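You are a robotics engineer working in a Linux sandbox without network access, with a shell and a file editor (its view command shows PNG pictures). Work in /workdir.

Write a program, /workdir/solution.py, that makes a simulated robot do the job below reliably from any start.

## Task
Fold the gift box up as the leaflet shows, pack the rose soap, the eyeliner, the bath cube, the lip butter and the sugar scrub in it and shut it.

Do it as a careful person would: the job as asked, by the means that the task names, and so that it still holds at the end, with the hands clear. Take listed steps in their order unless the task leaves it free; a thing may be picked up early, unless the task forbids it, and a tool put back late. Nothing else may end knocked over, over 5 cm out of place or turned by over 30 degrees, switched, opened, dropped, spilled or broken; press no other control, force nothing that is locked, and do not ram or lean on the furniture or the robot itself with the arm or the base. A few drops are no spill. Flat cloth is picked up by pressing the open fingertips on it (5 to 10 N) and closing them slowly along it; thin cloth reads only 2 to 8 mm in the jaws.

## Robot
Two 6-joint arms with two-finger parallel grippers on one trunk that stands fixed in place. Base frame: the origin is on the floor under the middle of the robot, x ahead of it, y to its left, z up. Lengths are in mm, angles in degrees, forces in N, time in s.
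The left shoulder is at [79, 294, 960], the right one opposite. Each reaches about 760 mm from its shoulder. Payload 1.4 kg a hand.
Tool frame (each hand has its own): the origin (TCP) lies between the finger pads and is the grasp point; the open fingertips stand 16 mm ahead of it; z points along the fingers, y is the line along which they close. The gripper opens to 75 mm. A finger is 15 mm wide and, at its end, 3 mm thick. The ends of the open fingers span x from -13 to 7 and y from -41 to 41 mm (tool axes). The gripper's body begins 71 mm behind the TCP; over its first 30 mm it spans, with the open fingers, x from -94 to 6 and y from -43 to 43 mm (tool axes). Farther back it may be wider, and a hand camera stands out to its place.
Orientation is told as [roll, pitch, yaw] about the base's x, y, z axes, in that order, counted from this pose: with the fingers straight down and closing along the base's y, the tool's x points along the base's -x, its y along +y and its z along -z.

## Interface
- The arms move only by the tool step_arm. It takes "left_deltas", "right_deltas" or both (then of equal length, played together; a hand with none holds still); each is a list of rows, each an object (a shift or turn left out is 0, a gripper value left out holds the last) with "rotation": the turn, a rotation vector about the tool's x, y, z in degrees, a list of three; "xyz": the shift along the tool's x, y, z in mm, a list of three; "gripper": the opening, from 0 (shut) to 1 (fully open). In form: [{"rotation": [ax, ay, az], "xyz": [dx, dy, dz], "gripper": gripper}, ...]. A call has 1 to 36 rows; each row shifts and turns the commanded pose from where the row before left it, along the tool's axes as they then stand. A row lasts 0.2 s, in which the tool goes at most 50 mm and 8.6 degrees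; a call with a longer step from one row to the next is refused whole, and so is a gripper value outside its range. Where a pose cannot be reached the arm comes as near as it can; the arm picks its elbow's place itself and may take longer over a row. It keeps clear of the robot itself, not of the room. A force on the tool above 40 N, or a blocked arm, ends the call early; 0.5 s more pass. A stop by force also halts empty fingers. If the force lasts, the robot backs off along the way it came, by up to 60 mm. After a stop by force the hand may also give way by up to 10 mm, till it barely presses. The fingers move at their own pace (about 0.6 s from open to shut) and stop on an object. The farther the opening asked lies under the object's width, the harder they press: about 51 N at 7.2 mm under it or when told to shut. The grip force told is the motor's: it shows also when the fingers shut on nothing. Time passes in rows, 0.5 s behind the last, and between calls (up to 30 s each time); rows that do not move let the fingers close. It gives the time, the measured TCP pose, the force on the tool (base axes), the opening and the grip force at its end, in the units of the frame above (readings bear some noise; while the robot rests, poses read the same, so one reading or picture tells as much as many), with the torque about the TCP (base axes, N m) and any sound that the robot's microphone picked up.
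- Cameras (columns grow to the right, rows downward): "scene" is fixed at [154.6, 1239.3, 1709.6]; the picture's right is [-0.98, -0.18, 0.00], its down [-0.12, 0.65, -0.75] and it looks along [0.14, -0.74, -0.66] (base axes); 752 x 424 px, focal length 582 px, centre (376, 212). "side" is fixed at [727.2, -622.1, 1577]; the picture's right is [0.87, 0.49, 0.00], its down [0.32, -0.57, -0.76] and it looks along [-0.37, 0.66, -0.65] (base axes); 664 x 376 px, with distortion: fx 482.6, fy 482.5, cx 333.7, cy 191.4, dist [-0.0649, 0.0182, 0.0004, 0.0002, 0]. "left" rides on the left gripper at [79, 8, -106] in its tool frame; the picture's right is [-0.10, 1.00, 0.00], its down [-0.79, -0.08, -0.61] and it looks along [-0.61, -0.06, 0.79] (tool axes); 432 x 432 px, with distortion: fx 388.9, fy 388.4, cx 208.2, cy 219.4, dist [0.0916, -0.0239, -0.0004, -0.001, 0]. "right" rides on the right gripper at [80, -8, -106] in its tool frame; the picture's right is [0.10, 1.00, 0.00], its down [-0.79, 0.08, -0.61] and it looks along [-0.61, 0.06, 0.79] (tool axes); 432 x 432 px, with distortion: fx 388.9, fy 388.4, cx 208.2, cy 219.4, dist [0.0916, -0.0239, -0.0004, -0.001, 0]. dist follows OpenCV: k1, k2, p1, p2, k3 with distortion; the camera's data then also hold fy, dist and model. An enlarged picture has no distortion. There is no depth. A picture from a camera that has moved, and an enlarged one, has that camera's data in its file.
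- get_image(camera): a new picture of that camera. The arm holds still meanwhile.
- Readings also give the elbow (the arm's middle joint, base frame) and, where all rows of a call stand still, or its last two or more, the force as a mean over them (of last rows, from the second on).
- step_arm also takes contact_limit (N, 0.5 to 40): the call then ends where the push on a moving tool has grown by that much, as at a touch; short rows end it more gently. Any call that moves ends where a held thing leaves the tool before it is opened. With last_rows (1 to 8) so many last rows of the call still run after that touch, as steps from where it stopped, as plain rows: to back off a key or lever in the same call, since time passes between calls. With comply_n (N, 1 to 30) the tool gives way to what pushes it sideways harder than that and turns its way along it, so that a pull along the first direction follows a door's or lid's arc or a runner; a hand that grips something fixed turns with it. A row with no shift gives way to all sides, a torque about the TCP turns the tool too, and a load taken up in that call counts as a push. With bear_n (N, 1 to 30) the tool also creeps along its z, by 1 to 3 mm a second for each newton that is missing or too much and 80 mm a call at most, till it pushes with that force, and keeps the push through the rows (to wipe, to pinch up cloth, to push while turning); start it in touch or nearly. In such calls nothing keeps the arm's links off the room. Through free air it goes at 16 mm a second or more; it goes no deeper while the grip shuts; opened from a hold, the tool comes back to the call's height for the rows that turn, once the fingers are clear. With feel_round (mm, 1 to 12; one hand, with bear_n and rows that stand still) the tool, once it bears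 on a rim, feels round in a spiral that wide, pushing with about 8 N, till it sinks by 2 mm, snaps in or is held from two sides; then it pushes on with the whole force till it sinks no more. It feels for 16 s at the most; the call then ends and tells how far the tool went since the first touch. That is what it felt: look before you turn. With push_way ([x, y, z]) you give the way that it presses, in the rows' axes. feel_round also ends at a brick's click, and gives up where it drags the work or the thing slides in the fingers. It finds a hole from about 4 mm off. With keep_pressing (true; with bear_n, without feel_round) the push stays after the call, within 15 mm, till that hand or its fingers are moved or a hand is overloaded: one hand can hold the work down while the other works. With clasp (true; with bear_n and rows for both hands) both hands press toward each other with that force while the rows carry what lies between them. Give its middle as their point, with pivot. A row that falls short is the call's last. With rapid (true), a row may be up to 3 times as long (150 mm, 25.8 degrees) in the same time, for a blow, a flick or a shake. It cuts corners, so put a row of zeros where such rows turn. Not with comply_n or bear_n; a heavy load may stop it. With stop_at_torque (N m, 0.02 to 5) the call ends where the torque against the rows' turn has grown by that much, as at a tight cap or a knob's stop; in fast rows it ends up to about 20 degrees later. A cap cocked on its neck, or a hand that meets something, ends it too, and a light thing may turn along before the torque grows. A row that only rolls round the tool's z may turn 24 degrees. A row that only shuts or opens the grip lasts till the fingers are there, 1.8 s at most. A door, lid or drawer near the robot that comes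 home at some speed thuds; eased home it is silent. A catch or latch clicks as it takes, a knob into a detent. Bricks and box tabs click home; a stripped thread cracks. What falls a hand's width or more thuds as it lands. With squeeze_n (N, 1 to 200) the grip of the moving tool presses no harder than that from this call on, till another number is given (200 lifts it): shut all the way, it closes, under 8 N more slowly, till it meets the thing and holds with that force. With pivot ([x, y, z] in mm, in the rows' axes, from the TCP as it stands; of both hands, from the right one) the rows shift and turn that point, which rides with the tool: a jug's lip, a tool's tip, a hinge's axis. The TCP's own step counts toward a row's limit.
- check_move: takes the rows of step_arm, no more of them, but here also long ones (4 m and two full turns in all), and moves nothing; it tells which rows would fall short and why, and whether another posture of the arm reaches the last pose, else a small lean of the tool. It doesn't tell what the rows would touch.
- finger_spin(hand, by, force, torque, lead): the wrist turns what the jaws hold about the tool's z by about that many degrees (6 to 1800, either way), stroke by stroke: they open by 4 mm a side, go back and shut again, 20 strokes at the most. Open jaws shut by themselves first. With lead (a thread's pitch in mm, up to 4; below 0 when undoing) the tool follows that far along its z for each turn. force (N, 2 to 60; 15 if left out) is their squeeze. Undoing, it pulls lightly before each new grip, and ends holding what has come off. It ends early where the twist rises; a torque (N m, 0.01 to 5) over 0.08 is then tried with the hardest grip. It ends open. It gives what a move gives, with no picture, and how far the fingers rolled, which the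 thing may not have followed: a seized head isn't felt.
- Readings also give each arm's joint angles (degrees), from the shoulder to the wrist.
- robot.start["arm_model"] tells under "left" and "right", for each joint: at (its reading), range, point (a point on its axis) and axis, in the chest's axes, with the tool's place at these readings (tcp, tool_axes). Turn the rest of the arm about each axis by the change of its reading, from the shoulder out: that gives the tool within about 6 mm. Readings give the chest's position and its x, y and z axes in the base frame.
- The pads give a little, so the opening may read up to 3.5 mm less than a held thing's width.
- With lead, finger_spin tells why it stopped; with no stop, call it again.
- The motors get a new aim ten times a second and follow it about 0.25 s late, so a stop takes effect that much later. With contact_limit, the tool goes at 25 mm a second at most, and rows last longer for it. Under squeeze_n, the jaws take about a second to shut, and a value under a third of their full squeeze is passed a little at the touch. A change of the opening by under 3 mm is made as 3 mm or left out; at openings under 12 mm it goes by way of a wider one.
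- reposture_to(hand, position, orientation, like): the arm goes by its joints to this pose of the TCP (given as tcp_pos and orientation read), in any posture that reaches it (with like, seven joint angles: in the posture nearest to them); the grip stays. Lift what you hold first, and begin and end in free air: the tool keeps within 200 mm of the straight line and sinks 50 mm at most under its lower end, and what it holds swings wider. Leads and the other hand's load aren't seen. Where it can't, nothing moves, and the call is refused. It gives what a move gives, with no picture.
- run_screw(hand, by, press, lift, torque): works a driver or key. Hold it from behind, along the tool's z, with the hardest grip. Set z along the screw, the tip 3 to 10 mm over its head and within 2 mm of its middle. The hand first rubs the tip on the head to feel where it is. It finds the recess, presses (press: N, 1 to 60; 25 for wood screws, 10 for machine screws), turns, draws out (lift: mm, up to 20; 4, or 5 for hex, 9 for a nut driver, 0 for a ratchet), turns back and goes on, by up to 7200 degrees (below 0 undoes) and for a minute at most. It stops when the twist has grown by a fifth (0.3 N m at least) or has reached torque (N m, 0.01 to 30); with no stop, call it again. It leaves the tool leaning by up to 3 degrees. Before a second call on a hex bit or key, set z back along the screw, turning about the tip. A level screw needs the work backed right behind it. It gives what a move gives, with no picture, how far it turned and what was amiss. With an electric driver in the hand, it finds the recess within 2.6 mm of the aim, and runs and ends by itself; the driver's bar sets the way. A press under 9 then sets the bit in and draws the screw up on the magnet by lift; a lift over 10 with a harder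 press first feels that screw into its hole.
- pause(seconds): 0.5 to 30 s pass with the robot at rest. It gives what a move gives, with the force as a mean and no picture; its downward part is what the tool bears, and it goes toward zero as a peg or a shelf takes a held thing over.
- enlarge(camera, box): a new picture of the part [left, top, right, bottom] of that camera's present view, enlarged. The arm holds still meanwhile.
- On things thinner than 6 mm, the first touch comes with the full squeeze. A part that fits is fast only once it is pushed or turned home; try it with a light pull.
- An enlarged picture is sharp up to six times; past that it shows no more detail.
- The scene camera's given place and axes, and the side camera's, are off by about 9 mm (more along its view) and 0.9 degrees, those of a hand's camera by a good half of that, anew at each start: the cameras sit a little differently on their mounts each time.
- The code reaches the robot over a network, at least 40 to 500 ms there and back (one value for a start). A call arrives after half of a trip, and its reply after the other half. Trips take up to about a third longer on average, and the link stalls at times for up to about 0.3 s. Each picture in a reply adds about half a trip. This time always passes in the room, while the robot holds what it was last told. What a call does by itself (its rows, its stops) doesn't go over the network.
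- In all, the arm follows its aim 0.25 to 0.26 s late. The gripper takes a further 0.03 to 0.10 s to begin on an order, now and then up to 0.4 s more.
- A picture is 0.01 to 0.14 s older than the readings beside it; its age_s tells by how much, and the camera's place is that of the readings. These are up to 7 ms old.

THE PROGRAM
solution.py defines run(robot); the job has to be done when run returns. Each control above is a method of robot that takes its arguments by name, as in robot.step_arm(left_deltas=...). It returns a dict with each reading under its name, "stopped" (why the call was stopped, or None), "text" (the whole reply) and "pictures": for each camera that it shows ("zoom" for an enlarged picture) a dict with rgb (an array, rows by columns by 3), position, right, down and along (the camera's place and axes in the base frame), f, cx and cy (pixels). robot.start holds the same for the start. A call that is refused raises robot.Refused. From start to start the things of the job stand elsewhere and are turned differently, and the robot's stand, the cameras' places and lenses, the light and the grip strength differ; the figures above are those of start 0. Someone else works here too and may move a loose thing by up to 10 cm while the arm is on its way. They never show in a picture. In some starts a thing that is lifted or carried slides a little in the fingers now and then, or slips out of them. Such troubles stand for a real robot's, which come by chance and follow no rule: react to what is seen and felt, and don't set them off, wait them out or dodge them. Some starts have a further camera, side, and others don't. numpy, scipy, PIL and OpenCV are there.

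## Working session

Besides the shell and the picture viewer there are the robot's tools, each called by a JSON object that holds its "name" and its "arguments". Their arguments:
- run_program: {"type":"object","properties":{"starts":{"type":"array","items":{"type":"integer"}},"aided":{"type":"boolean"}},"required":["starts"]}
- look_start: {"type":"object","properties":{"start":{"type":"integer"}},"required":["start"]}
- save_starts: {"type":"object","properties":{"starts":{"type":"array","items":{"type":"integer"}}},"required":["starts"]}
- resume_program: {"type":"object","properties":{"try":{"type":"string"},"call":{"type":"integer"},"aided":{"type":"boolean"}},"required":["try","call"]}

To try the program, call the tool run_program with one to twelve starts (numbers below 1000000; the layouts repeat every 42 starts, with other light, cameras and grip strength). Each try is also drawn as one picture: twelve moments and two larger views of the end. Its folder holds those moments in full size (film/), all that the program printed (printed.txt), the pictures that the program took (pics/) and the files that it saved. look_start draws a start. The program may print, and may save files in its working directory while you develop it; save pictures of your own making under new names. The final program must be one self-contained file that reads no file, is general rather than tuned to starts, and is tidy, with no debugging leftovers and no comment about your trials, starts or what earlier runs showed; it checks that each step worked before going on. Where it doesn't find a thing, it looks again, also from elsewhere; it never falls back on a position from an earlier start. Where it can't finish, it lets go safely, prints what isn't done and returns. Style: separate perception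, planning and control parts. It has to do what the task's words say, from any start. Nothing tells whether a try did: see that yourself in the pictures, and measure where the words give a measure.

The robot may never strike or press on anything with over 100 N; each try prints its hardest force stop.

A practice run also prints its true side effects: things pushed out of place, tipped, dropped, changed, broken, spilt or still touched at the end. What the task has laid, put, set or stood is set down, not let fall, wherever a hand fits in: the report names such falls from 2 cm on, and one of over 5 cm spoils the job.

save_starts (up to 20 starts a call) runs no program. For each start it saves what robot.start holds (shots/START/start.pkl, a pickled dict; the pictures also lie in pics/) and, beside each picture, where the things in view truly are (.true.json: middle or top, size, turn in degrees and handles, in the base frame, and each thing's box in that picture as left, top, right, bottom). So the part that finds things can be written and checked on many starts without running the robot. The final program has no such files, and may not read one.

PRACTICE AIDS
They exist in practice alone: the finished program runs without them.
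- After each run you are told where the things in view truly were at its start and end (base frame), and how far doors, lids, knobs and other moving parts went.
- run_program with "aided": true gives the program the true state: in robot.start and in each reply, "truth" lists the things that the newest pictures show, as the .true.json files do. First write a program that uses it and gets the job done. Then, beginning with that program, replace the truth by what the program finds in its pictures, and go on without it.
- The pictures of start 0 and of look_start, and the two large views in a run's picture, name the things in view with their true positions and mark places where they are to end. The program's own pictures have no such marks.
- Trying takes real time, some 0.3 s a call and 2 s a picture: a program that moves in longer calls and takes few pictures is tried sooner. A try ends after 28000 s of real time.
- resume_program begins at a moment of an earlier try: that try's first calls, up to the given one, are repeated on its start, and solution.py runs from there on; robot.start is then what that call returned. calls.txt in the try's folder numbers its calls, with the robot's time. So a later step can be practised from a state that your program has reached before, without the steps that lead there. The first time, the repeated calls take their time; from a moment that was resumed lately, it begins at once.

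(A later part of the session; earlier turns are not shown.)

```bash
cd /workdir; cat src/a_geometry.py src/b_robot.py src/c_box.py
```

```text
"""Fold the gift box, pack the five gifts and shut it.

The file has five parts: geometry, models (robot and box), perception, planning and control.
Lengths are in mm, angles in degrees, forces in N.
"""
import copy
import itertools
import re
from dataclasses import dataclass, field, replace

import cv2
import numpy as np
from scipy import ndimage, spatial

# ======================================================================================
# Geometry
# ======================================================================================

X, Y, UP = np.eye(3)
TABLE_Z = 740.0


def unit(v):
    v = np.asarray(v, float)
    return v / np.linalg.norm(v, axis=-1, keepdims=True)


def cross(a, b):
    return np.array([a[1] * b[2] - a[2] * b[1], a[2] * b[0] - a[0] * b[2], a[0] * b[1] - a[1] * b[0]])


def sind(angle):
    return np.sin(np.radians(angle))


def cosd(angle):
    return np.cos(np.radians(angle))


def wrap(angle, period=360.0):
    return (angle + period / 2) % period - period / 2


def turn(vector):
    """Rotation matrix of a rotation vector."""
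    return cv2.Rodrigues(np.radians(np.asarray(vector, float)))[0]


def turn_vector(rotation):
    return np.degrees(cv2.Rodrigues(np.ascontiguousarray(rotation))[0].ravel())


def heading(angle):
    return np.array([cosd(angle), sind(angle), 0.0])


def bearing(v):
    return np.degrees(np.arctan2(v[1], v[0]))


def flat(p, z=0.0):
    return np.array([p[0], p[1], z], float)


def polygon_planes(polygon):
    """Outward normals and offsets of the sides of a convex polygon."""
    polygon = np.asarray(polygon, float)
    step = np.roll(polygon, -1, 0) - polygon
    normals = unit(np.stack([step[:, 1], -step[:, 0]], 1))
    normals *= np.sign(((polygon - polygon.mean(0)) * normals).sum(1))[:, None]
    return normals, (normals * polygon).sum(1)


def sample_image(image, pixels):
    """Bilinear values of an image at pixel places of any shape."""
    places = np.asarray(pixels, np.float32).reshape(-1, 2)
    count = len(places)
    places = np.pad(places, ((0, -count % 1024 + 1024 * (count == 0)), (0, 0))).reshape(-1, 1024, 2)
    values = cv2.remap(image, places, None, cv2.INTER_LINEAR, borderMode=cv2.BORDER_REPLICATE)
    return values.reshape(-1, *image.shape[2:])[:count].reshape(np.shape(pixels)[:-1] + image.shape[2:])


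def grid(centre, reach, step):
    """All places within `reach` of a centre, `step` apart on each axis."""
    return np.array(list(itertools.product(*[c + s * np.arange(-round(r / s), round(r / s) + 1)
                                             for c, r, s in zip(centre, reach, step)])))


def put(points, places):
    """Points, given in a thing's own axes, for each of its places (x, y, yaw): places x points x 3."""
    places = np.asarray(places, float)[..., None, :]
    c, s = cosd(places[..., 2]), sind(places[..., 2])
    x, y, z = np.asarray(points, float).T
    return np.stack([places[..., 0] + c * x - s * y, places[..., 1] + s * x + c * y, z + 0 * c], -1)


def beyond_box(points, low, high):
    """Distance of points to an axis-parallel box, negative inside."""
    out = np.maximum(low - points, points - high)
    return np.linalg.norm(np.maximum(out, 0), axis=-1) + np.minimum(out.max(-1), 0)


@dataclass(frozen=True, eq=False)
class Pose:
    """A hand's pose: the point between its fingertips and its axes (z along the fingers, y across the jaws)."""
    point: np.ndarray
    axes: np.ndarray

    @classmethod
    def placing(cls, local, at, axes):
        """The pose that brings a point of the hand to a place."""
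        return cls(at - axes @ local, axes)

    def at(self, local):
        return self.point + self.axes @ local

    def shifted(self, shift):
        return Pose(self.point + shift, self.axes)

    def backed(self, distance):
        return self.shifted(-distance * self.axes[:, 2])

    def turned(self, vector, about):
        rotation = turn(vector)
        return Pose(about + rotation @ (self.point - about), rotation @ self.axes)

    def gap(self, other):
        """Distance and angle to another pose."""
        return np.linalg.norm(other.point - self.point), np.linalg.norm(turn_vector(self.axes.T @ other.axes))

    def toward(self, other, share):
        return Pose(self.point + share * (other.point - self.point),
                    self.axes @ turn(share * turn_vector(self.axes.T @ other.axes)))


def hand_axes(across, tilt=0.0, lean=0.0, flip=1):
    """Axes of a hand that points down and closes along `across`.

    `tilt` swings the wrist away from `across`, `lean` swings it toward the hand's camera,
    and `flip` (1 or -1) picks the side on which the camera stands.
    """
    y = flip * across
    upright = np.stack([cross(y, -UP), y, -UP], 1)
    return turn(cross(across, UP) * tilt) @ upright @ turn(-Y * lean)


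@dataclass(frozen=True, eq=False)
class Camera:
    """A pinhole camera; the columns of `axes` are its right, down and along directions."""
    position: np.ndarray
    axes: np.ndarray
    focal: np.ndarray
    centre: np.ndarray
    dist: np.ndarray
    size: np.ndarray

    @classmethod
    def of(cls, picture):
        axes = np.stack([picture[k] for k in ("right", "down", "along")], 1).astype(float)
        u, _, vt = np.linalg.svd(axes)
        return cls(np.array(picture["position"], float), u @ vt,
                   np.array([picture["f"], picture.get("fy", picture["f"])], float),
                   np.array([picture["cx"], picture["cy"]], float),
                   np.array(picture.get("dist", np.zeros(5)), float),
                   np.array(picture["rgb"].shape[1::-1]))

    def placed(self, position, axes):
        return replace(self, position=position, axes=axes)

    def nudged(self, change):
        """The camera shifted and turned by six numbers in its own axes."""
        return self.placed(self.position + self.axes @ change[:3], self.axes @ turn(change[3:]))

    def depth(self, points):
        return (points - self.position) @ self.axes[:, 2]

    def project(self, points):
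        local = (points - self.position) @ self.axes
        xy = local[..., :2] / np.maximum(local[..., 2:], 1.0)
        if self.dist.any():
            k1, k2, p1, p2, k3 = self.dist
            x, y = xy[..., 0], xy[..., 1]
            r2 = np.minimum(x * x + y * y, 1.5)
            gain = 1 + r2 * (k1 + r2 * (k2 + r2 * k3))
            xy = np.stack([x * gain + 2 * p1 * x * y + p2 * (r2 + 2 * x * x),
                           y * gain + p1 * (r2 + 2 * y * y) + 2 * p2 * x * y], -1)
        return xy * self.focal + self.centre

    def rays(self, pixels):
        pixels = np.asarray(pixels, float)
        matrix = np.array([[self.focal[0], 0, self.centre[0]], [0, self.focal[1], self.centre[1]], [0, 0, 1]])
        xy = cv2.undistortPoints(pixels.reshape(-1, 1, 2), matrix, self.dist).reshape(pixels.shape)
        return np.concatenate([xy, np.ones_like(xy[..., :1])], -1) @ self.axes.T

    def on_level(self, pixels, z):
        rays = self.rays(pixels)
        return self.position + rays * ((z - self.position[2]) / np.minimum(rays[..., 2:], -1e-3))

    def shows(self, pixels, border=2.0):
        return ((pixels > border) & (pixels < self.size - 1 - border)).all(-1)


# ======================================================================================
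# Models: the robot
# ======================================================================================
# An arm is described in its zero posture, with the upper arm upright and the hand pointing ahead.

SIGN = {"left": 1, "right": -1}
OTHER = {"left": "right", "right": "left"}
JAWS = 75.0
TIP_AHEAD = 16.0
ZERO_JOINTS = np.array([0.0, 0.0, 90.0, 0.0, 90.0, 0.0])
JOINT_LOW = np.array([-148.0, -88.0, 22.0, -88.0, 2.0, -118.0])
JOINT_HIGH = np.array([173.0, 118.0, 175.0, 88.0, 178.0, 118.0])
JOINT_POINTS = np.array([[60, 0, -40.9], [80, 0, 0], [80, 0, 264], [325, 0, 324], [399, 0, 363.5], [434.3, 0, 324]])
JOINT_AXES = {side: np.array([[0, 0, -s], Y, Y, Y, [0, 0, s], [-s, 0, 0]], float) for side, s in SIGN.items()}
ZERO_HAND = Pose(np.array([565.3 + TIP_AHEAD, 0.0, 280.0]), np.array([[0.0, 0, 1], [0, 1, 0], [-1, 0, 0]]))
SHOULDER = {side: np.array([60.0, 300.0 * s, 960.0]) for side, s in SIGN.items()}
LENS = {side: np.array([79.5, 8.0 * s, -122.0]) for side, s in SIGN.items()}
LENS_ALONG = {side: unit([-0.61, -0.06 * s, 0.79]) for side, s in SIGN.items()}
MASSES = ((1, (80, 0, 132), 1.3), (2, (200, 0, 320), 1.0), (3, (380, 0, 350), 0.46), (4, (420, 0, 324), 0.35),
          (5, (495, 0, 322), 1.1))
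MOTOR_GIVE = np.degrees(1 / np.array([300.0, 350.0, 300.0, 20.0, 10.0, 13.0]))  # degrees for each N m
GEAR_GIVE = np.array([0.12, 0.04, 0.07, 0.45, 0.57, 0.31])  # the part that the readings don't show
_SPIN = {side: np.array([np.cross(np.eye(3), a) for a in axes]) for side, axes in JOINT_AXES.items()}


def link_frames(side, joints):
    """Rotation and origin of the six links, for one posture or many."""
    joints = np.asarray(joints, float)
    angles = np.radians(joints - ZERO_JOINTS)[..., None, None]
    turns = np.eye(3) + np.sin(angles) * _SPIN[side] + (1 - np.cos(angles)) * (_SPIN[side] @ _SPIN[side])
    rotation, origin = np.eye(3), SHOULDER[side] * [0, 1, 1]
    rotations, origins = [], []
    for i, point in enumerate(JOINT_POINTS):
        turned = rotation @ turns[..., i, :, :]
        rotation, origin = turned, origin + (rotation - turned) @ point
        rotations.append(rotation)
        origins.append(origin)
    return np.stack(rotations, -3), np.stack(origins, -2)


def hand_pose(side, joints):
    rotations, origins = link_frames(side, joints)
    return Pose(origins[5] + rotations[5] @ ZERO_HAND.point, rotations[5] @ ZERO_HAND.axes)


def joint_lines(side, joints):
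    """Axis of each joint and a point on it."""
    rotations, origins = link_frames(side, joints)
    return (np.einsum("nij,nj->ni", rotations, JOINT_AXES[side]),
            origins + np.einsum("nij,nj->ni", rotations, JOINT_POINTS))


def joint_torques(side, joints, force, at):
    axes, points = joint_lines(side, joints)
    return (axes * np.cross(at - points, force)).sum(1) / 1000


def sag(side, joints):
    """How far the joints give under the arm's own weight."""
    rotations, origins = link_frames(side, joints)
    return GEAR_GIVE * sum(joint_torques(side, joints, -9.81 * mass * UP, origins[link] + rotations[link] @ centre)
                           * (np.arange(6) <= link) for link, centre, mass in MASSES)


def solve_joints(side, pose):
    """The joint angles for a pose; beyond the arm's reach they lie outside their range."""
    upper, fore, crook = 264.0, np.hypot(245, 60), np.degrees(np.arctan2(60, 245))
    wrist = pose.at([-44.0, 0.0, -166.3 - TIP_AHEAD]) - SHOULDER[side]
    yaw = bearing(wrist)
    m = turn(-UP * yaw) @ pose.axes @ ZERO_HAND.axes.T
    pitch = np.degrees(np.arctan2(-m[2, 0], m[0, 0]))
    swing = np.degrees(np.arcsin(np.clip(m[1, 0], -1, 1)))
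    roll = np.degrees(np.arctan2(-m[1, 2], m[1, 1]))
    ahead, up = np.hypot(wrist[0], wrist[1]) - 20 - 74 * cosd(pitch), wrist[2] + 74 * sind(pitch)
    span = np.clip(np.hypot(ahead, up), 20, upper + fore - 0.01)
    shoulder = np.degrees(np.arctan2(ahead, up) - np.arccos((upper**2 + span**2 - fore**2) / (2 * upper * span)))
    elbow = 180 + crook - np.degrees(np.arccos((upper**2 + fore**2 - span**2) / (2 * upper * fore)))
    elbow -= (np.hypot(ahead, up) - span) / 4
    s = SIGN[side]
    return np.array([-s * yaw, shoulder, elbow, pitch - shoulder - elbow + 90, 90 + s * swing, -s * roll])


def joint_room(joints):
    """How far the tightest joint is from its limit."""
    return np.minimum(joints - JOINT_LOW, JOINT_HIGH - joints).min(-1)


def _spheres():
    """Rows of link, centre, radius, jaw (-1, 1, or 0 for none) and part."""
    rows = [(0, (60, 0, -55), 48), (1, (80, 0, 0), 55), *[(1, (80, 0, z), 40) for z in (70, 130, 190)],
            (2, (80, 0, 264), 58), (2, (125, 0, 315), 48), *[(2, (x, 0, 324), 36) for x in (185, 230, 275)],
            (3, (325, 0, 324), 48), (3, (360, 0, 360), 38), (3, (399, 0, 392), 45), (4, (408, 0, 324), 40)]
    rows = [(link, centre, radius, 0, 0 if link < 2 else 1) for link, centre, radius in rows]
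    body = [((-44, 0, -132), 33), ((85, 0, -128), 25), ((52, 0, -130), 13), ((22, 0, -128), 14)]
    body += [((x, y, -103), 20) for x in (-76, -44, -12) for y in (-26, 0, 26)]
    rows += [(5, ZERO_HAND.at(centre), radius, 0, 2) for centre, radius in body]
    for jaw in (-1, 1):
        for depth, radius, places in ((3, 3, (4, -4)), (14, 4, (3, -6, -14)), (28, 5, (2, -8, -17, -26)),
                                      (44, 7, (0, -12, -24, -37)), (62, 11, (-3, -19, -35, -52)),
                                      (80, 13, (-8, -32, -56, -80))):
            rows += [(5, ZERO_HAND.at([x, jaw * (radius - 1), -depth]), radius, jaw, 4 if depth < 70 else 3)
                     for x in places]
    return [np.array(column) for column in zip(*rows)]


SPHERE_LINK, SPHERE_CENTRE, RADII, SPHERE_JAW, SPHERE_PART = _spheres()
UPPER_ARM, HAND, FINGERS = SPHERE_PART == 0, SPHERE_PART >= 2, SPHERE_PART == 4


def arm_spheres(side, joints, opening):
    """Centres of the spheres that cover an arm, for one posture or many."""
    rotations, origins = link_frames(side, joints)
    centres = SPHERE_CENTRE + (np.asarray(opening, float)[..., None] * SPHERE_JAW / 2)[..., None] * Y
    return origins[..., SPHERE_LINK, :] + (rotations[..., SPHERE_LINK, :, :] @ centres[..., None])[..., 0]


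class ArmModel:
    """An arm as it truly is. Its errors: shift (3) and tilt (2) of its foot, and an offset for each joint.

    Postures are given as the motors read them.
    """
    USUAL_SAG = np.array([0.0, 0.35, 0.45, 0.15, 0.0, 0.0])

    def __init__(self, side, errors):
        self.side, self.offsets = side, errors[5:11]
        self.tilt = turn(flat(errors[3:5]))
        self.shift = errors[:3] + SHOULDER[side] - self.tilt @ SHOULDER[side]

    def _placed(self, points):
        return points @ self.tilt.T + self.shift

    def _joints(self, posture):
        return posture + self.offsets + sag(self.side, posture)

    def pose(self, posture):
        pose = hand_pose(self.side, self._joints(posture))
        return Pose(self._placed(pose.point), self.tilt @ pose.axes)

    def spheres(self, postures, opening):
        return self._placed(arm_spheres(self.side, postures + self.offsets + self.USUAL_SAG, opening))

    def twists(self, posture):
        """The twist (turn, shift) by which each error moves the hand."""
        axes, points = joint_lines(self.side, self._joints(posture))
        lines = [(X, SHOULDER[self.side]), (Y, SHOULDER[self.side]), *zip(axes @ self.tilt.T, self._placed(points))]
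        return [[0, 0, 0, *axis] for axis in np.eye(3)] + [np.radians([*axis, *cross(at, axis)]) for axis, at in lines]

    def posture(self, pose, exact=False):
        joints = solve_joints(self.side, Pose((pose.point - self.shift) @ self.tilt, self.tilt.T @ pose.axes))
        return joints - self.offsets - (sag(self.side, joints) if exact else self.USUAL_SAG)

    def give(self, posture, force, contact):
        """How far beyond a posture the motors must aim so that a point of the hand presses with a force."""
        if not np.any(force):
            return np.zeros(6)
        return (MOTOR_GIVE + GEAR_GIVE) * joint_torques(self.side, posture, force, hand_pose(self.side, posture).at(contact))

    def stiffness(self, posture):
        """Force for each mm by which the fingertips are aimed under a level that they rest on."""
        torques = np.array([joint_torques(self.side, posture, axis, hand_pose(self.side, posture).point) for axis in np.eye(3)])
        return np.linalg.inv(1000 * torques * np.radians(MOTOR_GIVE + GEAR_GIVE) @ torques.T)[2, 2]


def beyond_trunk(points):
    """Distance to the plate that carries the arms and to the mast on it."""
    plate = beyond_box(points, np.array([-45.0, -450, 850]), np.array([165.0, 450, 893]))
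    return np.minimum(plate, np.hypot(points[..., 0] + 50, points[..., 1]) - 45)


# ======================================================================================
# Models: the box
# ======================================================================================
# The flat blank has the axes u (to the box's right) and v (to its back); w is across the card.

CARD = 3.0
FLOOR_Z = TABLE_Z + CARD


@dataclass(frozen=True, eq=False)
class Panel:
    """A convex panel. Its first side is the crease to its parent; `cut` lists its cut edges as polylines."""
    parent: str
    hinge: tuple
    outward: tuple
    outline: tuple
    cut: tuple

    def mirrored(self, parent):
        def flip(points):
            return tuple((-u, v) for u, v in points)
        return Panel(parent, *flip((self.hinge, self.outward)), flip(self.outline), tuple(map(flip, self.cut)))


def _panels():
    def both(*lines):
        return lines + tuple(tuple((-u, v) for u, v in line) for line in lines)

    def trapezium(a, b):
        return ((-a[0], a[1]), a, b, (-b[0], b[1]))

    def ear(s):
        rim = ((132.7, 84.6 * s), (132.7, 123.5 * s), (122.4, 143.5 * s), (84.4, 143.5 * s), (84.4, 84.6 * s))
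        return Panel("right side", (108.0, 83.2 * s), (0, s), ((84.4, 83.2 * s), (132.7, 83.2 * s)) + rim[1:-1], (rim,))

    wing = ((77.6, 145.7), (85.9, 147.7), (94.7, 153.3), (104.6, 164.0), (113.3, 177.8), (122.2, 195.8),
            (122.2, 278.6), (77.6, 296.3))
    right = {
        "side": Panel("base", (81.5, 0.0), (1, 0), ((81.5, -84.6), (81.5, 84.6), (134.6, 84.6), (134.6, -84.6)),
                      (((134.6, -84.6), (134.6, 84.6)),)),
        "front ear": ear(-1), "back ear": ear(1),
        "wing": Panel("lid", (76.8, 237.0), (1, 0), wing[-1:] + wing[:-1], (wing,))}
    panels = {
        "base": Panel(None, (0.0, 0.0), (0, 1), trapezium((81.5, -86.5), (81.5, 86.5)), ()),
        "front": Panel("base", (0.0, -86.5), (0, -1), trapezium((82.8, -86.5), (82.8, -141.0)),
                       both(((82.8, -88.0), (82.8, -141.0)))),
        "top": Panel("front", (0.0, -139.5), (0, -1), trapezium((79.0, -139.5), (79.0, -146.3)), ()),
        "inner": Panel("top", (0.0, -146.3), (0, -1), trapezium((79.0, -146.3), (76.0, -197.4)),
                       both(((79.0, -146.3), (76.0, -197.4), (63.0, -197.4)), ((60.1, -200.5), (29.5, -200.5)))
                       + (((26.0, -197.4), (-26.0, -197.4)),)),
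        "back": Panel("base", (0.0, 86.5), (0, 1), trapezium((81.7, 86.5), (81.7, 139.8)),
                      both(((81.7, 88.0), (81.7, 139.8)))),
        "lid": Panel("back", (0.0, 139.5), (0, 1), trapezium((77.4, 139.5), (77.4, 302.4)), ()),
        "tuck": Panel("lid", (0.0, 302.4), (0, 1), trapezium((72.1, 302.4), (60.5, 347.3)),
                      (((72.1, 304.0), (60.5, 347.3), (-60.5, 347.3), (-72.1, 304.0)),))}
    for name, panel in right.items():
        panels["right " + name] = panel
        panels["left " + name] = panel.mirrored(panel.parent.replace("right", "left"))
    return panels


PANELS = _panels()
NAMES = list(PANELS)
INDEX = {name: i for i, name in enumerate(NAMES)}
SLOTS = [((s * 26.8, -81.7), (s * 62.5, -81.7), (s * 62.5, -78.0), (s * 26.8, -78.0)) for s in (1, -1)]
_PLANES = [polygon_planes(panel.outline) for panel in PANELS.values()]
SIDE_NORMALS = np.array([np.resize(n, (8, 2)) for n, _ in _PLANES])
SIDE_OFFSETS = np.array([np.resize(d, 8) for _, d in _PLANES])


class Box:
    """The box's state: x, y and yaw of its base, then the angle of each crease."""

    def __init__(self, values):
        self.values = np.array(values, float)
        self.axes = turn(UP * self.values[2])
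        self.centre = flat(self.values, TABLE_Z + CARD / 2)
        rotations, origins = [self.axes], [self.centre]
        for name, angle in zip(NAMES[1:], self.values[3:]):
            panel = PANELS[name]
            rotation, origin = rotations[INDEX[panel.parent]], origins[INDEX[panel.parent]]
            hinge = flat(panel.hinge)
            bent = rotation @ turn([panel.outward[1] * angle, -panel.outward[0] * angle, 0])
            rotations.append(bent)
            origins.append(origin + (rotation - bent) @ hinge)
        self.rotations, self.origins = np.array(rotations), np.array(origins)

    @classmethod
    def blank(cls, x, y, yaw):
        return cls([x, y, yaw] + [0] * (len(NAMES) - 1))

    @staticmethod
    def slot(name):
        return 2 + INDEX[name]

    def __getitem__(self, name):
        return self.values[self.slot(name)]

    @property
    def place(self):
        return self.values[:3]

    def moved(self, place):
        return Box(np.concatenate([place, self.values[3:]]))

    def bent(self, angles):
        values = self.values.copy()
        for name, angle in angles.items():
            values[self.slot(name)] = angle
        return Box(values)

    def at(self, u, v, height=0.0):
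        """A point in the base's axes, at a height over the table."""
        return flat(self.centre + self.axes @ [u, v, 0], TABLE_Z + height)

    def local(self, points):
        return (points - flat(self.centre, TABLE_Z)) @ self.axes

    def on(self, name, u, v, w=0.0):
        """Where a point of the flat blank is now."""
        return self.origins[INDEX[name]] + self.rotations[INDEX[name]] @ [u, v, w]

    def carry(self, owners, points):
        return self.origins[owners] + np.einsum("nij,nj->ni", self.rotations[owners], points)

    def in_panels(self, points):
        """Points in the axes of each panel: panels x points x 3."""
        return (points[None] - self.origins[:, None]) @ self.rotations

    @staticmethod
    def beyond_outline(local):
        """How far points, given for each panel, lie outside its outline."""
        return (local[..., :2] @ SIDE_NORMALS.transpose(0, 2, 1) - SIDE_OFFSETS[:, None]).max(-1)

    def distances(self, points):
        """Distance of points to each panel: panels x points."""
        local = self.in_panels(points)
        return np.hypot(np.maximum(self.beyond_outline(local), 0), local[..., 2]) - CARD / 2

    def crossings(self, eye, points, slack=0.0):
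        """Where the rays from `eye` through points meet each panel, in mm behind the points (inf: not at all)."""
        start = self.in_panels(eye[None])
        way = self.in_panels(points) - start
        share = -start[..., 2] / np.where(np.abs(way[..., 2]) < 1e-6, 1e-6, way[..., 2])
        hit = (self.beyond_outline(start + way * share[..., None]) < slack) & (share > 0)
        return np.where(hit, (share - 1) * np.linalg.norm(points - eye, axis=1), np.inf)

    def corners(self, names=NAMES):
        return np.array([self.on(name, u, v) for name in names for u, v in PANELS[name].outline])


# ======================================================================================
# Models: the other things on the table
# ======================================================================================

LEAFLET_SLOPE = np.array([cosd(60), 0.0, sind(60)])
LEAFLET = np.array([TABLE_Z * UP + s * 203 * Y + h * 293 * LEAFLET_SLOPE for s, h in ((-1, 0), (1, 0), (1, 1), (-1, 1))])


def beyond_leaflet(points, place):
    """Distance to the wedge that the leaflet's stand fills."""
    local = (points - flat(place, TABLE_Z)) @ turn(UP * place[2])
    depth, width, _ = LEAFLET[2]
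    return np.max([local @ cross(LEAFLET_SLOPE, Y), local[..., 0] - depth - 15, np.abs(local[..., 1]) - width], 0)


@dataclass(eq=False)
class Gift:
    """A gift: its size and hue, and once it is found its place (x, y, yaw) and the level that it lies on."""
    name: str
    size: tuple
    round: bool
    hue: float
    place: np.ndarray = None
    level: float = TABLE_Z

    def distance(self, points):
        local = (points - flat(self.place, self.level)) @ turn(UP * self.place[2])
        if self.round:
            local = np.stack([np.hypot(local[..., 0], local[..., 1]), 0 * local[..., 0], local[..., 2]], -1)
        high = np.multiply(self.size, [0.5, 0.5, 1])
        return beyond_box(local, high * [-1, -1, 0], high)


def all_gifts():
    return [Gift("rose soap", (60, 40, 20), False, 350), Gift("eyeliner", (75, 20, 18), False, None),
            Gift("bath cube", (40, 36, 20), False, 150), Gift("lip butter", (38, 38, 19), True, 50),
            Gift("sugar scrub", (42, 42, 20), True, 215)]
```

```bash
cd /workdir; cat src/d_views.py src/e_belief.py
```

```text
# ======================================================================================
# Perception: pictures
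# ======================================================================================

FINGER_CORNERS = np.array([[9, -2, 3], [9, 5, 3], [-9, -2, 3], [-9, 5, 3], [9, 29, -62], [-58, -2, -54], [-96, -2, -78],
                           [-96, 24, -78], [9, -2, -80], [9, 30, -80]], float)
FINGERTIP = np.array([7.0, 1.5, 0.0])


def between(values, low, high, soft):
    """1 well inside a range, 0 well outside it."""
    return np.clip(np.minimum(values - low, high - values) / soft + 0.5, 0, 1)


class View:
    """A picture with what the robot's joints and jaws read when it was taken."""

    def __init__(self, name, picture, postures, openings):
        self.name, self.told, self.postures, self.openings = name, Camera.of(picture), postures, openings
        if name in SIGN:
            hand = hand_pose(name, postures[name])
            self.mount = Pose((self.told.position - hand.point) @ hand.axes, hand.axes.T @ self.told.axes)
        self.rgb = cv2.GaussianBlur(picture["rgb"].astype(np.float32), (0, 0), 0.8)
        self.tone = np.ascontiguousarray(self.rgb[..., 2])
        red, green, blue = np.moveaxis(np.log(cv2.blur(self.rgb, (3, 3)) + 8), -1, 0)
        glare = np.clip((blue - np.log(215)) / np.log(255 / 215), 0, 1) * (red > np.log(245))
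        self.card = (between(red + blue - 2 * green, 0.33 - 0.2 * glare, 0.85, 0.1) * between(red - blue, -0.25, 0.45, 0.1)
                     * between(red + blue, 2 * np.log(85), np.inf, 0.5)).astype(np.float32)
        self.free = np.ones_like(self.tone)

    def camera(self, errors):
        """The camera as it truly stands, and the twist (turn, shift) by which each error moves it.

        A camera has six errors of its mount: shift and turn. A hand's camera has its arm's errors before these.
        """
        camera, twists = self.told, []
        if self.name in SIGN:
            model, posture = ArmModel(self.name, errors), self.postures[self.name]
            pose = model.pose(posture)
            camera, twists = camera.placed(pose.at(self.mount.point), pose.axes @ self.mount.axes), model.twists(posture)
        camera = camera.nudged(errors[-6:])
        twists += [[0, 0, 0, *axis] for axis in camera.axes.T]
        twists += [np.radians([*axis, *cross(camera.position, axis)]) for axis in camera.axes.T]
        return camera, np.array(twists)

    def moved(self, posture):
        """The view that this hand's camera would have in another posture, for planning."""
        view = copy.copy(self)
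        view.postures = {**self.postures, self.name: posture}
        return view

    def mask_robot(self, camera, models):
        """Mark the pixels that the robot may cover."""
        self.free[:] = 1
        for side, model in models.items():
            if side == self.name:
                pose = model.pose(self.postures[side])
                for jaw in (-1, 1):
                    corners = (FINGER_CORNERS + Y * self.openings[side] / 2) * [1, jaw, 1] @ pose.axes.T + pose.point
                    outline = cv2.convexHull(camera.project(corners).astype(np.int32))
                    cv2.fillConvexPoly(self.free, outline, 0)
                    cv2.polylines(self.free, [outline], True, 0, 8)
                self.free[-int(0.2 * camera.size[1]):] = 0
                continue
            centres = model.spheres(self.postures[side], self.openings[side])
            for pixel, depth, radius in zip(camera.project(centres), camera.depth(centres), RADII):
                if depth > 40:
                    cv2.circle(self.free, pixel.astype(int), int((radius + 10) * camera.focal[0] / depth), 0, -1)

    def usable(self, camera, pixels):
        return camera.shows(pixels) & (sample_image(self.free, pixels) > 0.99)

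    def contrast(self, pixels, normals, shifts):
        """How well the picture steps from card to dark along the normals, at each shift: 0 to 1."""
        places = pixels[:, None] + shifts[..., None] * normals[:, None]
        bright, dark = (sample_image(self.tone, places + s * normals[:, None]) for s in (-1.2, 1.2))
        card = sample_image(self.card, places - 3.5 * normals[:, None])
        return (bright - dark) / (bright + 20) * np.clip(2 * card, 0, 1)

    def fingertip(self, pixel):
        """The end of a finger that stands dark against the card near a pixel, or None."""
        left, top = np.maximum(np.round(pixel).astype(int) - 28, 0)
        tone, card = (image[top:top + 56, left:left + 56] for image in (self.tone, self.card))
        if card[:4].min() < 0.3 or card[:40, [0, -1]].mean() < 0.9:
            return None
        level = (np.median(tone[:4]) + tone.min()) / 2
        count, labels = cv2.connectedComponents((tone < level).astype(np.uint8))
        rows, columns = np.nonzero(labels)
        if count != 2 or not 6 < rows.min() < 44:
            return None
        end = rows < rows.min() + 4
        return np.array([left + columns[end].mean(), top + rows.min() - 0.5])


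def rim_points(corners, inset, count=14):
    """Pairs of points just inside and just outside a convex outline."""
    inside, outside = [], []
    for a, b in zip(corners, np.roll(corners, -1, 0)):
        along, inward = unit(b - a), corners.mean(0) - a
        inward = unit(inward - along * (inward @ along))
        points = a + np.outer((np.arange(count) + 0.5) / count, b - a)
        inside.append(points + inset * inward)
        outside.append(points - inset * inward)
    return np.vstack(inside), np.vstack(outside)


def outline_scores(view, camera, image, inside, outside, places, cap=1.0):
    """For each place of a rigid thing, how much higher the image is inside its outline than outside: -1 to 1."""
    a, b = (camera.project(put(points, places)) for points in (inside, outside))
    step = np.clip((sample_image(image, a) - sample_image(image, b)) / cap, -1, 1)
    return (step * view.usable(camera, a) * view.usable(camera, b)).mean(1)


def _edge_samples():
    """Rows of panel, point, outward direction and whether the edge is cut, every 5 mm along all edges."""
    rows = []

    def add(name, line, outward_of, cut):
        for a, b in zip(map(flat, line), map(flat, line[1:])):
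            outward = unit(cross(b - a, UP))
            outward *= np.sign(outward @ outward_of(a))
            count = max(1, round(np.linalg.norm(b - a) / 5))
            rows.extend((INDEX[name], a + (b - a) * (i + 0.5) / count, outward, cut) for i in range(count))

    for name, panel in PANELS.items():
        middle = flat(np.mean(panel.outline, 0))
        for line in panel.cut:
            add(name, line, lambda point: point - middle, True)
        if panel.parent:
            add(name, panel.outline[:2], lambda point: -flat(panel.outward), False)
            add(panel.parent, panel.outline[:2], lambda point: flat(panel.outward), False)
    for slot in SLOTS:
        add("base", slot + slot[:1], lambda point: flat(np.mean(slot, 0)) - point, True)
    return [np.array(column) for column in zip(*rows)]


EDGE_PANEL, EDGE_POINT, EDGE_OUTWARD, EDGE_CUT = _edge_samples()
BELOW = np.eye(len(NAMES), dtype=bool)  # BELOW[a, b]: panel b moves with the crease of panel a
for _name in NAMES[1:]:
    BELOW[:, INDEX[_name]] |= BELOW[:, INDEX[PANELS[_name].parent]]


@dataclass
class Edges:
    """Places where a camera should see a step from card to dark: against the room, or at a cut face."""
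    panel: np.ndarray
    points: np.ndarray
    darkward: np.ndarray
    outline: np.ndarray
    cut: np.ndarray

    @classmethod
    def of(cls, box, eye, panels=slice(None)):
        chosen = np.isin(EDGE_PANEL, np.arange(len(NAMES))[panels])
        panel, cut = EDGE_PANEL[chosen], EDGE_CUT[chosen]
        middle = box.carry(panel, EDGE_POINT[chosen])
        outward = np.einsum("nij,nj->ni", box.rotations[panel], EDGE_OUTWARD[chosen])
        sight = unit(eye - middle)
        face = box.rotations[panel, :, 2]
        face = face * np.sign((face * sight).sum(1, keepdims=True))
        facing, cut_seen = (face * sight).sum(1), (outward * sight).sum(1)
        away = unit(outward * facing[:, None] - face * cut_seen[:, None] + 1e-9)
        near, far = middle + face * CARD / 2, middle - face * CARD / 2
        shown = box.crossings(eye, near - 0.5 * away, 1.0).min(0) > -4
        beyond = box.crossings(eye, np.where(cut_seen[:, None] > 0, far, near) + away * (3 - 1.7 * cut[:, None])).min(0)
        backed = np.isfinite(box.crossings(eye, near - 3 * away).min(0))
        slot = cut & (panel == INDEX["base"])
        strip = cut & (cut_seen > 0.35)
        first = shown & backed & (strip | slot | np.isinf(beyond))
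        second = shown & strip & ~slot & np.isfinite(beyond) & (beyond > 0)
        parts = ((panel, panel), (near, far), (away, -away), (np.isinf(beyond), ~strip), (cut, cut))
        return cls(*[np.concatenate([a[first], b[second]]) for a, b in parts])

    def seen(self, view, camera):
        """The edges that lie in the picture, with their pixels and normals there."""
        pixels = camera.project(self.points)
        keep = view.usable(camera, pixels) & (camera.depth(self.points) > 40)
        edges = Edges(*[values[keep] for values in vars(self).values()])
        slopes = np.stack([camera.project(edges.points + axis) - pixels[keep] for axis in np.eye(3)], -1)
        normals = unit(np.einsum("nij,nj->ni", slopes, edges.darkward) + 1e-9)
        return edges, pixels[keep], normals, np.einsum("ni,nij->nj", normals, slopes)


def box_twists(box):
    """The twist by which each of the box's values moves the panels below it."""
    twists = [[0, 0, 0, *X], [0, 0, 0, *Y], np.radians([*UP, *cross(box.centre, UP)])]
    for name in NAMES[1:]:
        panel = PANELS[name]
        axis = box.rotations[INDEX[name]] @ cross(flat(panel.outward), UP)
        twists.append(np.radians([*axis, *cross(box.on(name, *panel.hinge), axis)]))
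    return np.array(twists)


def twist_slopes(points, gradients, twists):
    """Change of measurements with given gradients when their points are moved by each twist."""
    return np.hstack([np.cross(points, gradients), gradients]) @ twists.T


# ======================================================================================
# Perception: one estimate of the box and of the errors of arms and cameras
# ======================================================================================

MOUNT_SPREAD, MOUNT_PLAY = [2.5, 3.5, 5.5, 0.4, 0.4, 0.4], [0.15, 0.15, 0.15, 0.02, 0.02, 0.02]
ARM_SPREAD = [7.0, 5.0, 2.5, 0.45, 0.7, 0.6, 0.8, 0.8, 2.6, 1.3, 2.8] + MOUNT_SPREAD
ARM_PLAY = np.array([0.1, 0.1, 0.1, 0.01, 0.01, 0.1, 0.04, 0.04, 0.1, 0.1, 0.06] + MOUNT_PLAY)
FIXED_SPREAD = [6.0, 6.0, 10.0, 0.7, 0.7, 0.7]
FIXED_PLAY = np.array([0.3, 0.3, 0.5, 0.02, 0.02, 0.02])
BOX_VALUES = 2 + len(NAMES)
_ENDS = np.cumsum([0, BOX_VALUES] + 2 * [len(ARM_SPREAD)] + 2 * [len(FIXED_SPREAD)])
BLOCKS = {name: slice(*_ENDS[i:i + 2]) for i, name in enumerate(("box", "left", "right", "scene", "side"))}
EDGE_STEP = 0.13


class Belief:
    """Mean and covariance, refined with each picture by fitting the box's edges."""

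    def __init__(self):
        spread = [200, 200, 40] + [0.2] * (BOX_VALUES - 3) + 2 * ARM_SPREAD + 2 * FIXED_SPREAD
        self.mean, self.covariance = np.zeros(len(spread)), np.diag(np.square(spread))

    @property
    def box(self):
        return Box(self.mean[:BOX_VALUES])

    def spread(self, name):
        return np.sqrt(self.covariance[Box.slot(name), Box.slot(name)])

    def model(self, side):
        return ArmModel(side, self.mean[BLOCKS[side]])

    def camera(self, view):
        return view.camera(self.mean[BLOCKS[view.name]])[0]

    def mask(self, view):
        view.mask_robot(self.camera(view), {side: self.model(side) for side in SIGN})

    def loosen(self, slots, spreads):
        self.covariance[slots, slots] += np.square(spreads)

    def expect_place(self, place, shift, yaw):
        self.mean[:3] = place
        self.loosen([0, 1, 2], [shift, shift, yaw])

    def expect_angle(self, name, angle, spread):
        slot = Box.slot(name)
        self.mean[slot] = angle
        self.covariance[slot], self.covariance[:, slot] = 0, 0
        self.loosen(slot, spread)

    def find_blank(self, view):
        """Search the whole table for the flat blank; tells how well it was found."""
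        self.mask(view)
        camera = self.camera(view)
        rim = Edges.of(Box.blank(0, 0, 0), UP * 1e5)
        points, outward = rim.points[rim.outline][::4], rim.darkward[rim.outline][::4]
        place, score = np.array([430.0, 200, 0]), 0
        for inset, reach, step in ((22, (240, 360, 180), (30, 30, 9)), (8, (32, 32, 9), (8, 8, 3))):
            places = grid(place, reach, step)
            scores = outline_scores(view, camera, view.card, points - inset * outward, points + inset * outward, places)
            place, score = places[scores.argmax()], scores.max()
        self.mean[:3] = place
        return score

    def update(self, view, reach=0.0):
        """Fit a picture; gives the share of the expected edges that it shows. A poor fit changes nothing.

        The box is first searched for, as far as the doubt about it goes and `reach` beyond.
        """
        self.mask(view)
        block, play = BLOCKS[view.name], ARM_PLAY if view.name in SIGN else FIXED_PLAY
        size = len(self.mean)
        prior = np.concatenate([self.mean, 0 * play])
        weights = np.diag(np.concatenate([np.zeros(size), play**-2]))
        weights[:size, :size] = np.linalg.inv(self.covariance)
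        state = prior.copy()
        state[:3] = self._search_place(view, reach)
        share = 0.0
        for radius in (12, 8, 5, None, 5, 3.5, 3, 3):
            camera, twists = view.camera(state[block] + state[size:])
            if radius is None:
                state[:BOX_VALUES] = self._search_angles(view, camera, Box(state[:BOX_VALUES])).values
                continue
            box = Box(state[:BOX_VALUES])
            panels = self._known_panels() if share == 0 else slice(None)
            edges, pixels, normals, gradients = Edges.of(box, camera.position, panels).seen(view, camera)
            if len(pixels) < 15:
                return 0.0
            offsets, found = self._nearest_steps(view, pixels, normals, radius)
            slopes = np.zeros((len(offsets), len(state)))
            slopes[:, :BOX_VALUES] = twist_slopes(edges.points, gradients, box_twists(box))
            slopes[:, 3:BOX_VALUES] *= BELOW[1:, edges.panel].T
            slopes[:, block] = slopes[:, size:] = -twist_slopes(edges.points, gradients, twists)
            noise = np.hypot(max(radius / 5, 0.6), np.linalg.norm(gradients, axis=1) * np.where(edges.cut, 0.25, 0.8))
            tips = self._fingertip_terms(view, camera, twists, state)
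            step = np.zeros_like(state)
            for _ in range(5):
                misfit = (offsets - slopes @ step) / noise
                trust = found / (1 + (misfit / 1.5)**2)**2 / noise**2 / 5
                information = weights + slopes.T @ (slopes * trust[:, None]) + tips[0]
                step = np.linalg.solve(information, slopes.T @ (trust * offsets) + tips[1] + weights @ (prior - state))
            state += step
            if radius <= 5:
                share = np.mean(found & (np.abs(misfit) < 2.5)) + 1e-6
        if share > 0.45:
            self.mean, self.covariance = state[:size], np.linalg.inv(information)[:size, :size]
        return share

    def promise(self, view):
        """How much a view would tell: the gain in information, and the number of edge samples on each panel."""
        block, box = BLOCKS[view.name], self.box
        camera, twists = view.camera(self.mean[block])
        edges, _, _, gradients = Edges.of(box, camera.position).seen(view, camera)
        moving = twist_slopes(edges.points, gradients, box_twists(box))
        moving[:, 3:] *= BELOW[1:, edges.panel].T
        slopes = np.hstack([moving, -twist_slopes(edges.points, gradients, twists)]) / 2
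        slots = np.r_[BLOCKS["box"], block]
        play = np.diag(np.r_[np.zeros(BOX_VALUES), ARM_PLAY if view.name in SIGN else FIXED_PLAY]**2)
        gain = np.linalg.slogdet(np.eye(len(slots)) + slopes.T @ slopes @ (self.covariance[np.ix_(slots, slots)] + play))[1]
        gain -= np.linalg.slogdet(np.eye(len(slots)) + slopes.T @ slopes @ play)[1]
        return gain / 2, np.bincount(edges.panel, minlength=len(NAMES))

    def _known_panels(self):
        doubtful = np.array([False] + [self.spread(name) > 6 for name in NAMES[1:]])
        return ~BELOW[doubtful].any(0)

    @staticmethod
    def _nearest_steps(view, pixels, normals, radius):
        shifts = np.arange(-radius - 1, radius + 1.1, 0.5)
        contrast = view.contrast(pixels, normals, shifts[None])
        best = np.clip((contrast * np.exp(-0.5 * (shifts / radius)**2)).argmax(1), 1, len(shifts) - 2)
        before, peak, after = (contrast[np.arange(len(best)), best + k] for k in (-1, 0, 1))
        fine = np.clip(0.5 * (before - after) / np.minimum(before - 2 * peak + after, -1e-6), -1, 1)
        return shifts[best] + 0.5 * fine + 0.2, peak > EDGE_STEP

    def _fingertip_terms(self, view, camera, twists, state):
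        """What the fingertips in a hand's own picture tell about its camera's mount."""
        information, pull = np.zeros((len(state), len(state))), np.zeros(len(state))
        if view.name in SIGN and view.openings[view.name] > JAWS - 3:
            block = BLOCKS[view.name]
            pose = ArmModel(view.name, state[block] + state[len(self.mean):]).pose(view.postures[view.name])
            for jaw in (-1, 1):
                tip = pose.at((FINGERTIP + Y * view.openings[view.name] / 2) * [1, jaw, 1])
                pixel = camera.project(tip)
                found = view.fingertip(pixel)
                if found is not None:
                    slopes = np.zeros((2, len(state)))
                    gradients = (camera.project(tip + np.eye(3)) - pixel).T
                    slopes[:, block.stop - 6:block.stop] = -twist_slopes(tip, gradients, twists[-6:])
                    trust = 0.2 / (1 + np.sum((found - pixel)**2) / 100)
                    information += trust * slopes.T @ slopes
                    pull += trust * slopes.T @ (found - pixel)
        return information, pull

    def _search_place(self, view, reach):
        camera, twists = view.camera(self.mean[BLOCKS[view.name]])
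        box = self.box
        edges, _, _, gradients = Edges.of(box, camera.position, self._known_panels()).seen(view, camera)
        if edges.outline.sum() < 15:
            return box.place
        slopes = np.zeros((len(gradients), len(self.mean)))
        slopes[:, :3] = twist_slopes(edges.points, gradients, box_twists(box)[:3])
        slopes[:, BLOCKS[view.name]] = -twist_slopes(edges.points, gradients, twists)
        doubt = np.sqrt(((slopes @ self.covariance) * slopes).sum(1)) / np.linalg.norm(gradients, axis=1)
        reach = min(reach + 2.5 * np.percentile(doubt, 80), 130)
        edges = Edges.of(box, camera.position, self._known_panels())
        chosen = np.flatnonzero(edges.outline)[::2]
        points, darkward = box.local(edges.points[chosen]) + UP * TABLE_Z, edges.darkward[chosen] @ box.axes
        place = box.place
        while reach > 3:
            step = max(reach / 6, 2)
            places = grid(place, (reach, reach, min(reach / 3.5, 25)), (step, step, step / 2.5))
            inset = 0.5 * step + 1.5
            scores = outline_scores(view, camera, view.card, points - inset * darkward, points + inset * darkward, places)
            place = places[(scores * (1 - 0.1 * np.linalg.norm((places - place)[:, :2], axis=1) / reach)).argmax()]
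            reach = 1.5 * step if step > 2 else 0
        return place

    def _search_angles(self, view, camera, box):
        return box


def find_leaflet(view, camera):
    """Place of the leaflet's lower edge, and how well it was found."""
    image = np.log(view.rgb.min(2) + 20)
    place, score = np.array([700.0, 200, 0]), 0
    for inset, reach, step in ((25, (225, 400, 45), (25, 25, 7.5)), (10, (32, 32, 9), (8, 8, 3)), (5, (9, 9, 3), (3, 3, 1))):
        places = grid(place, reach, step)
        scores = outline_scores(view, camera, image, *rim_points(LEAFLET, inset), places, 0.35)
        place, score = places[scores.argmax()], scores.max()
    return place, score
```

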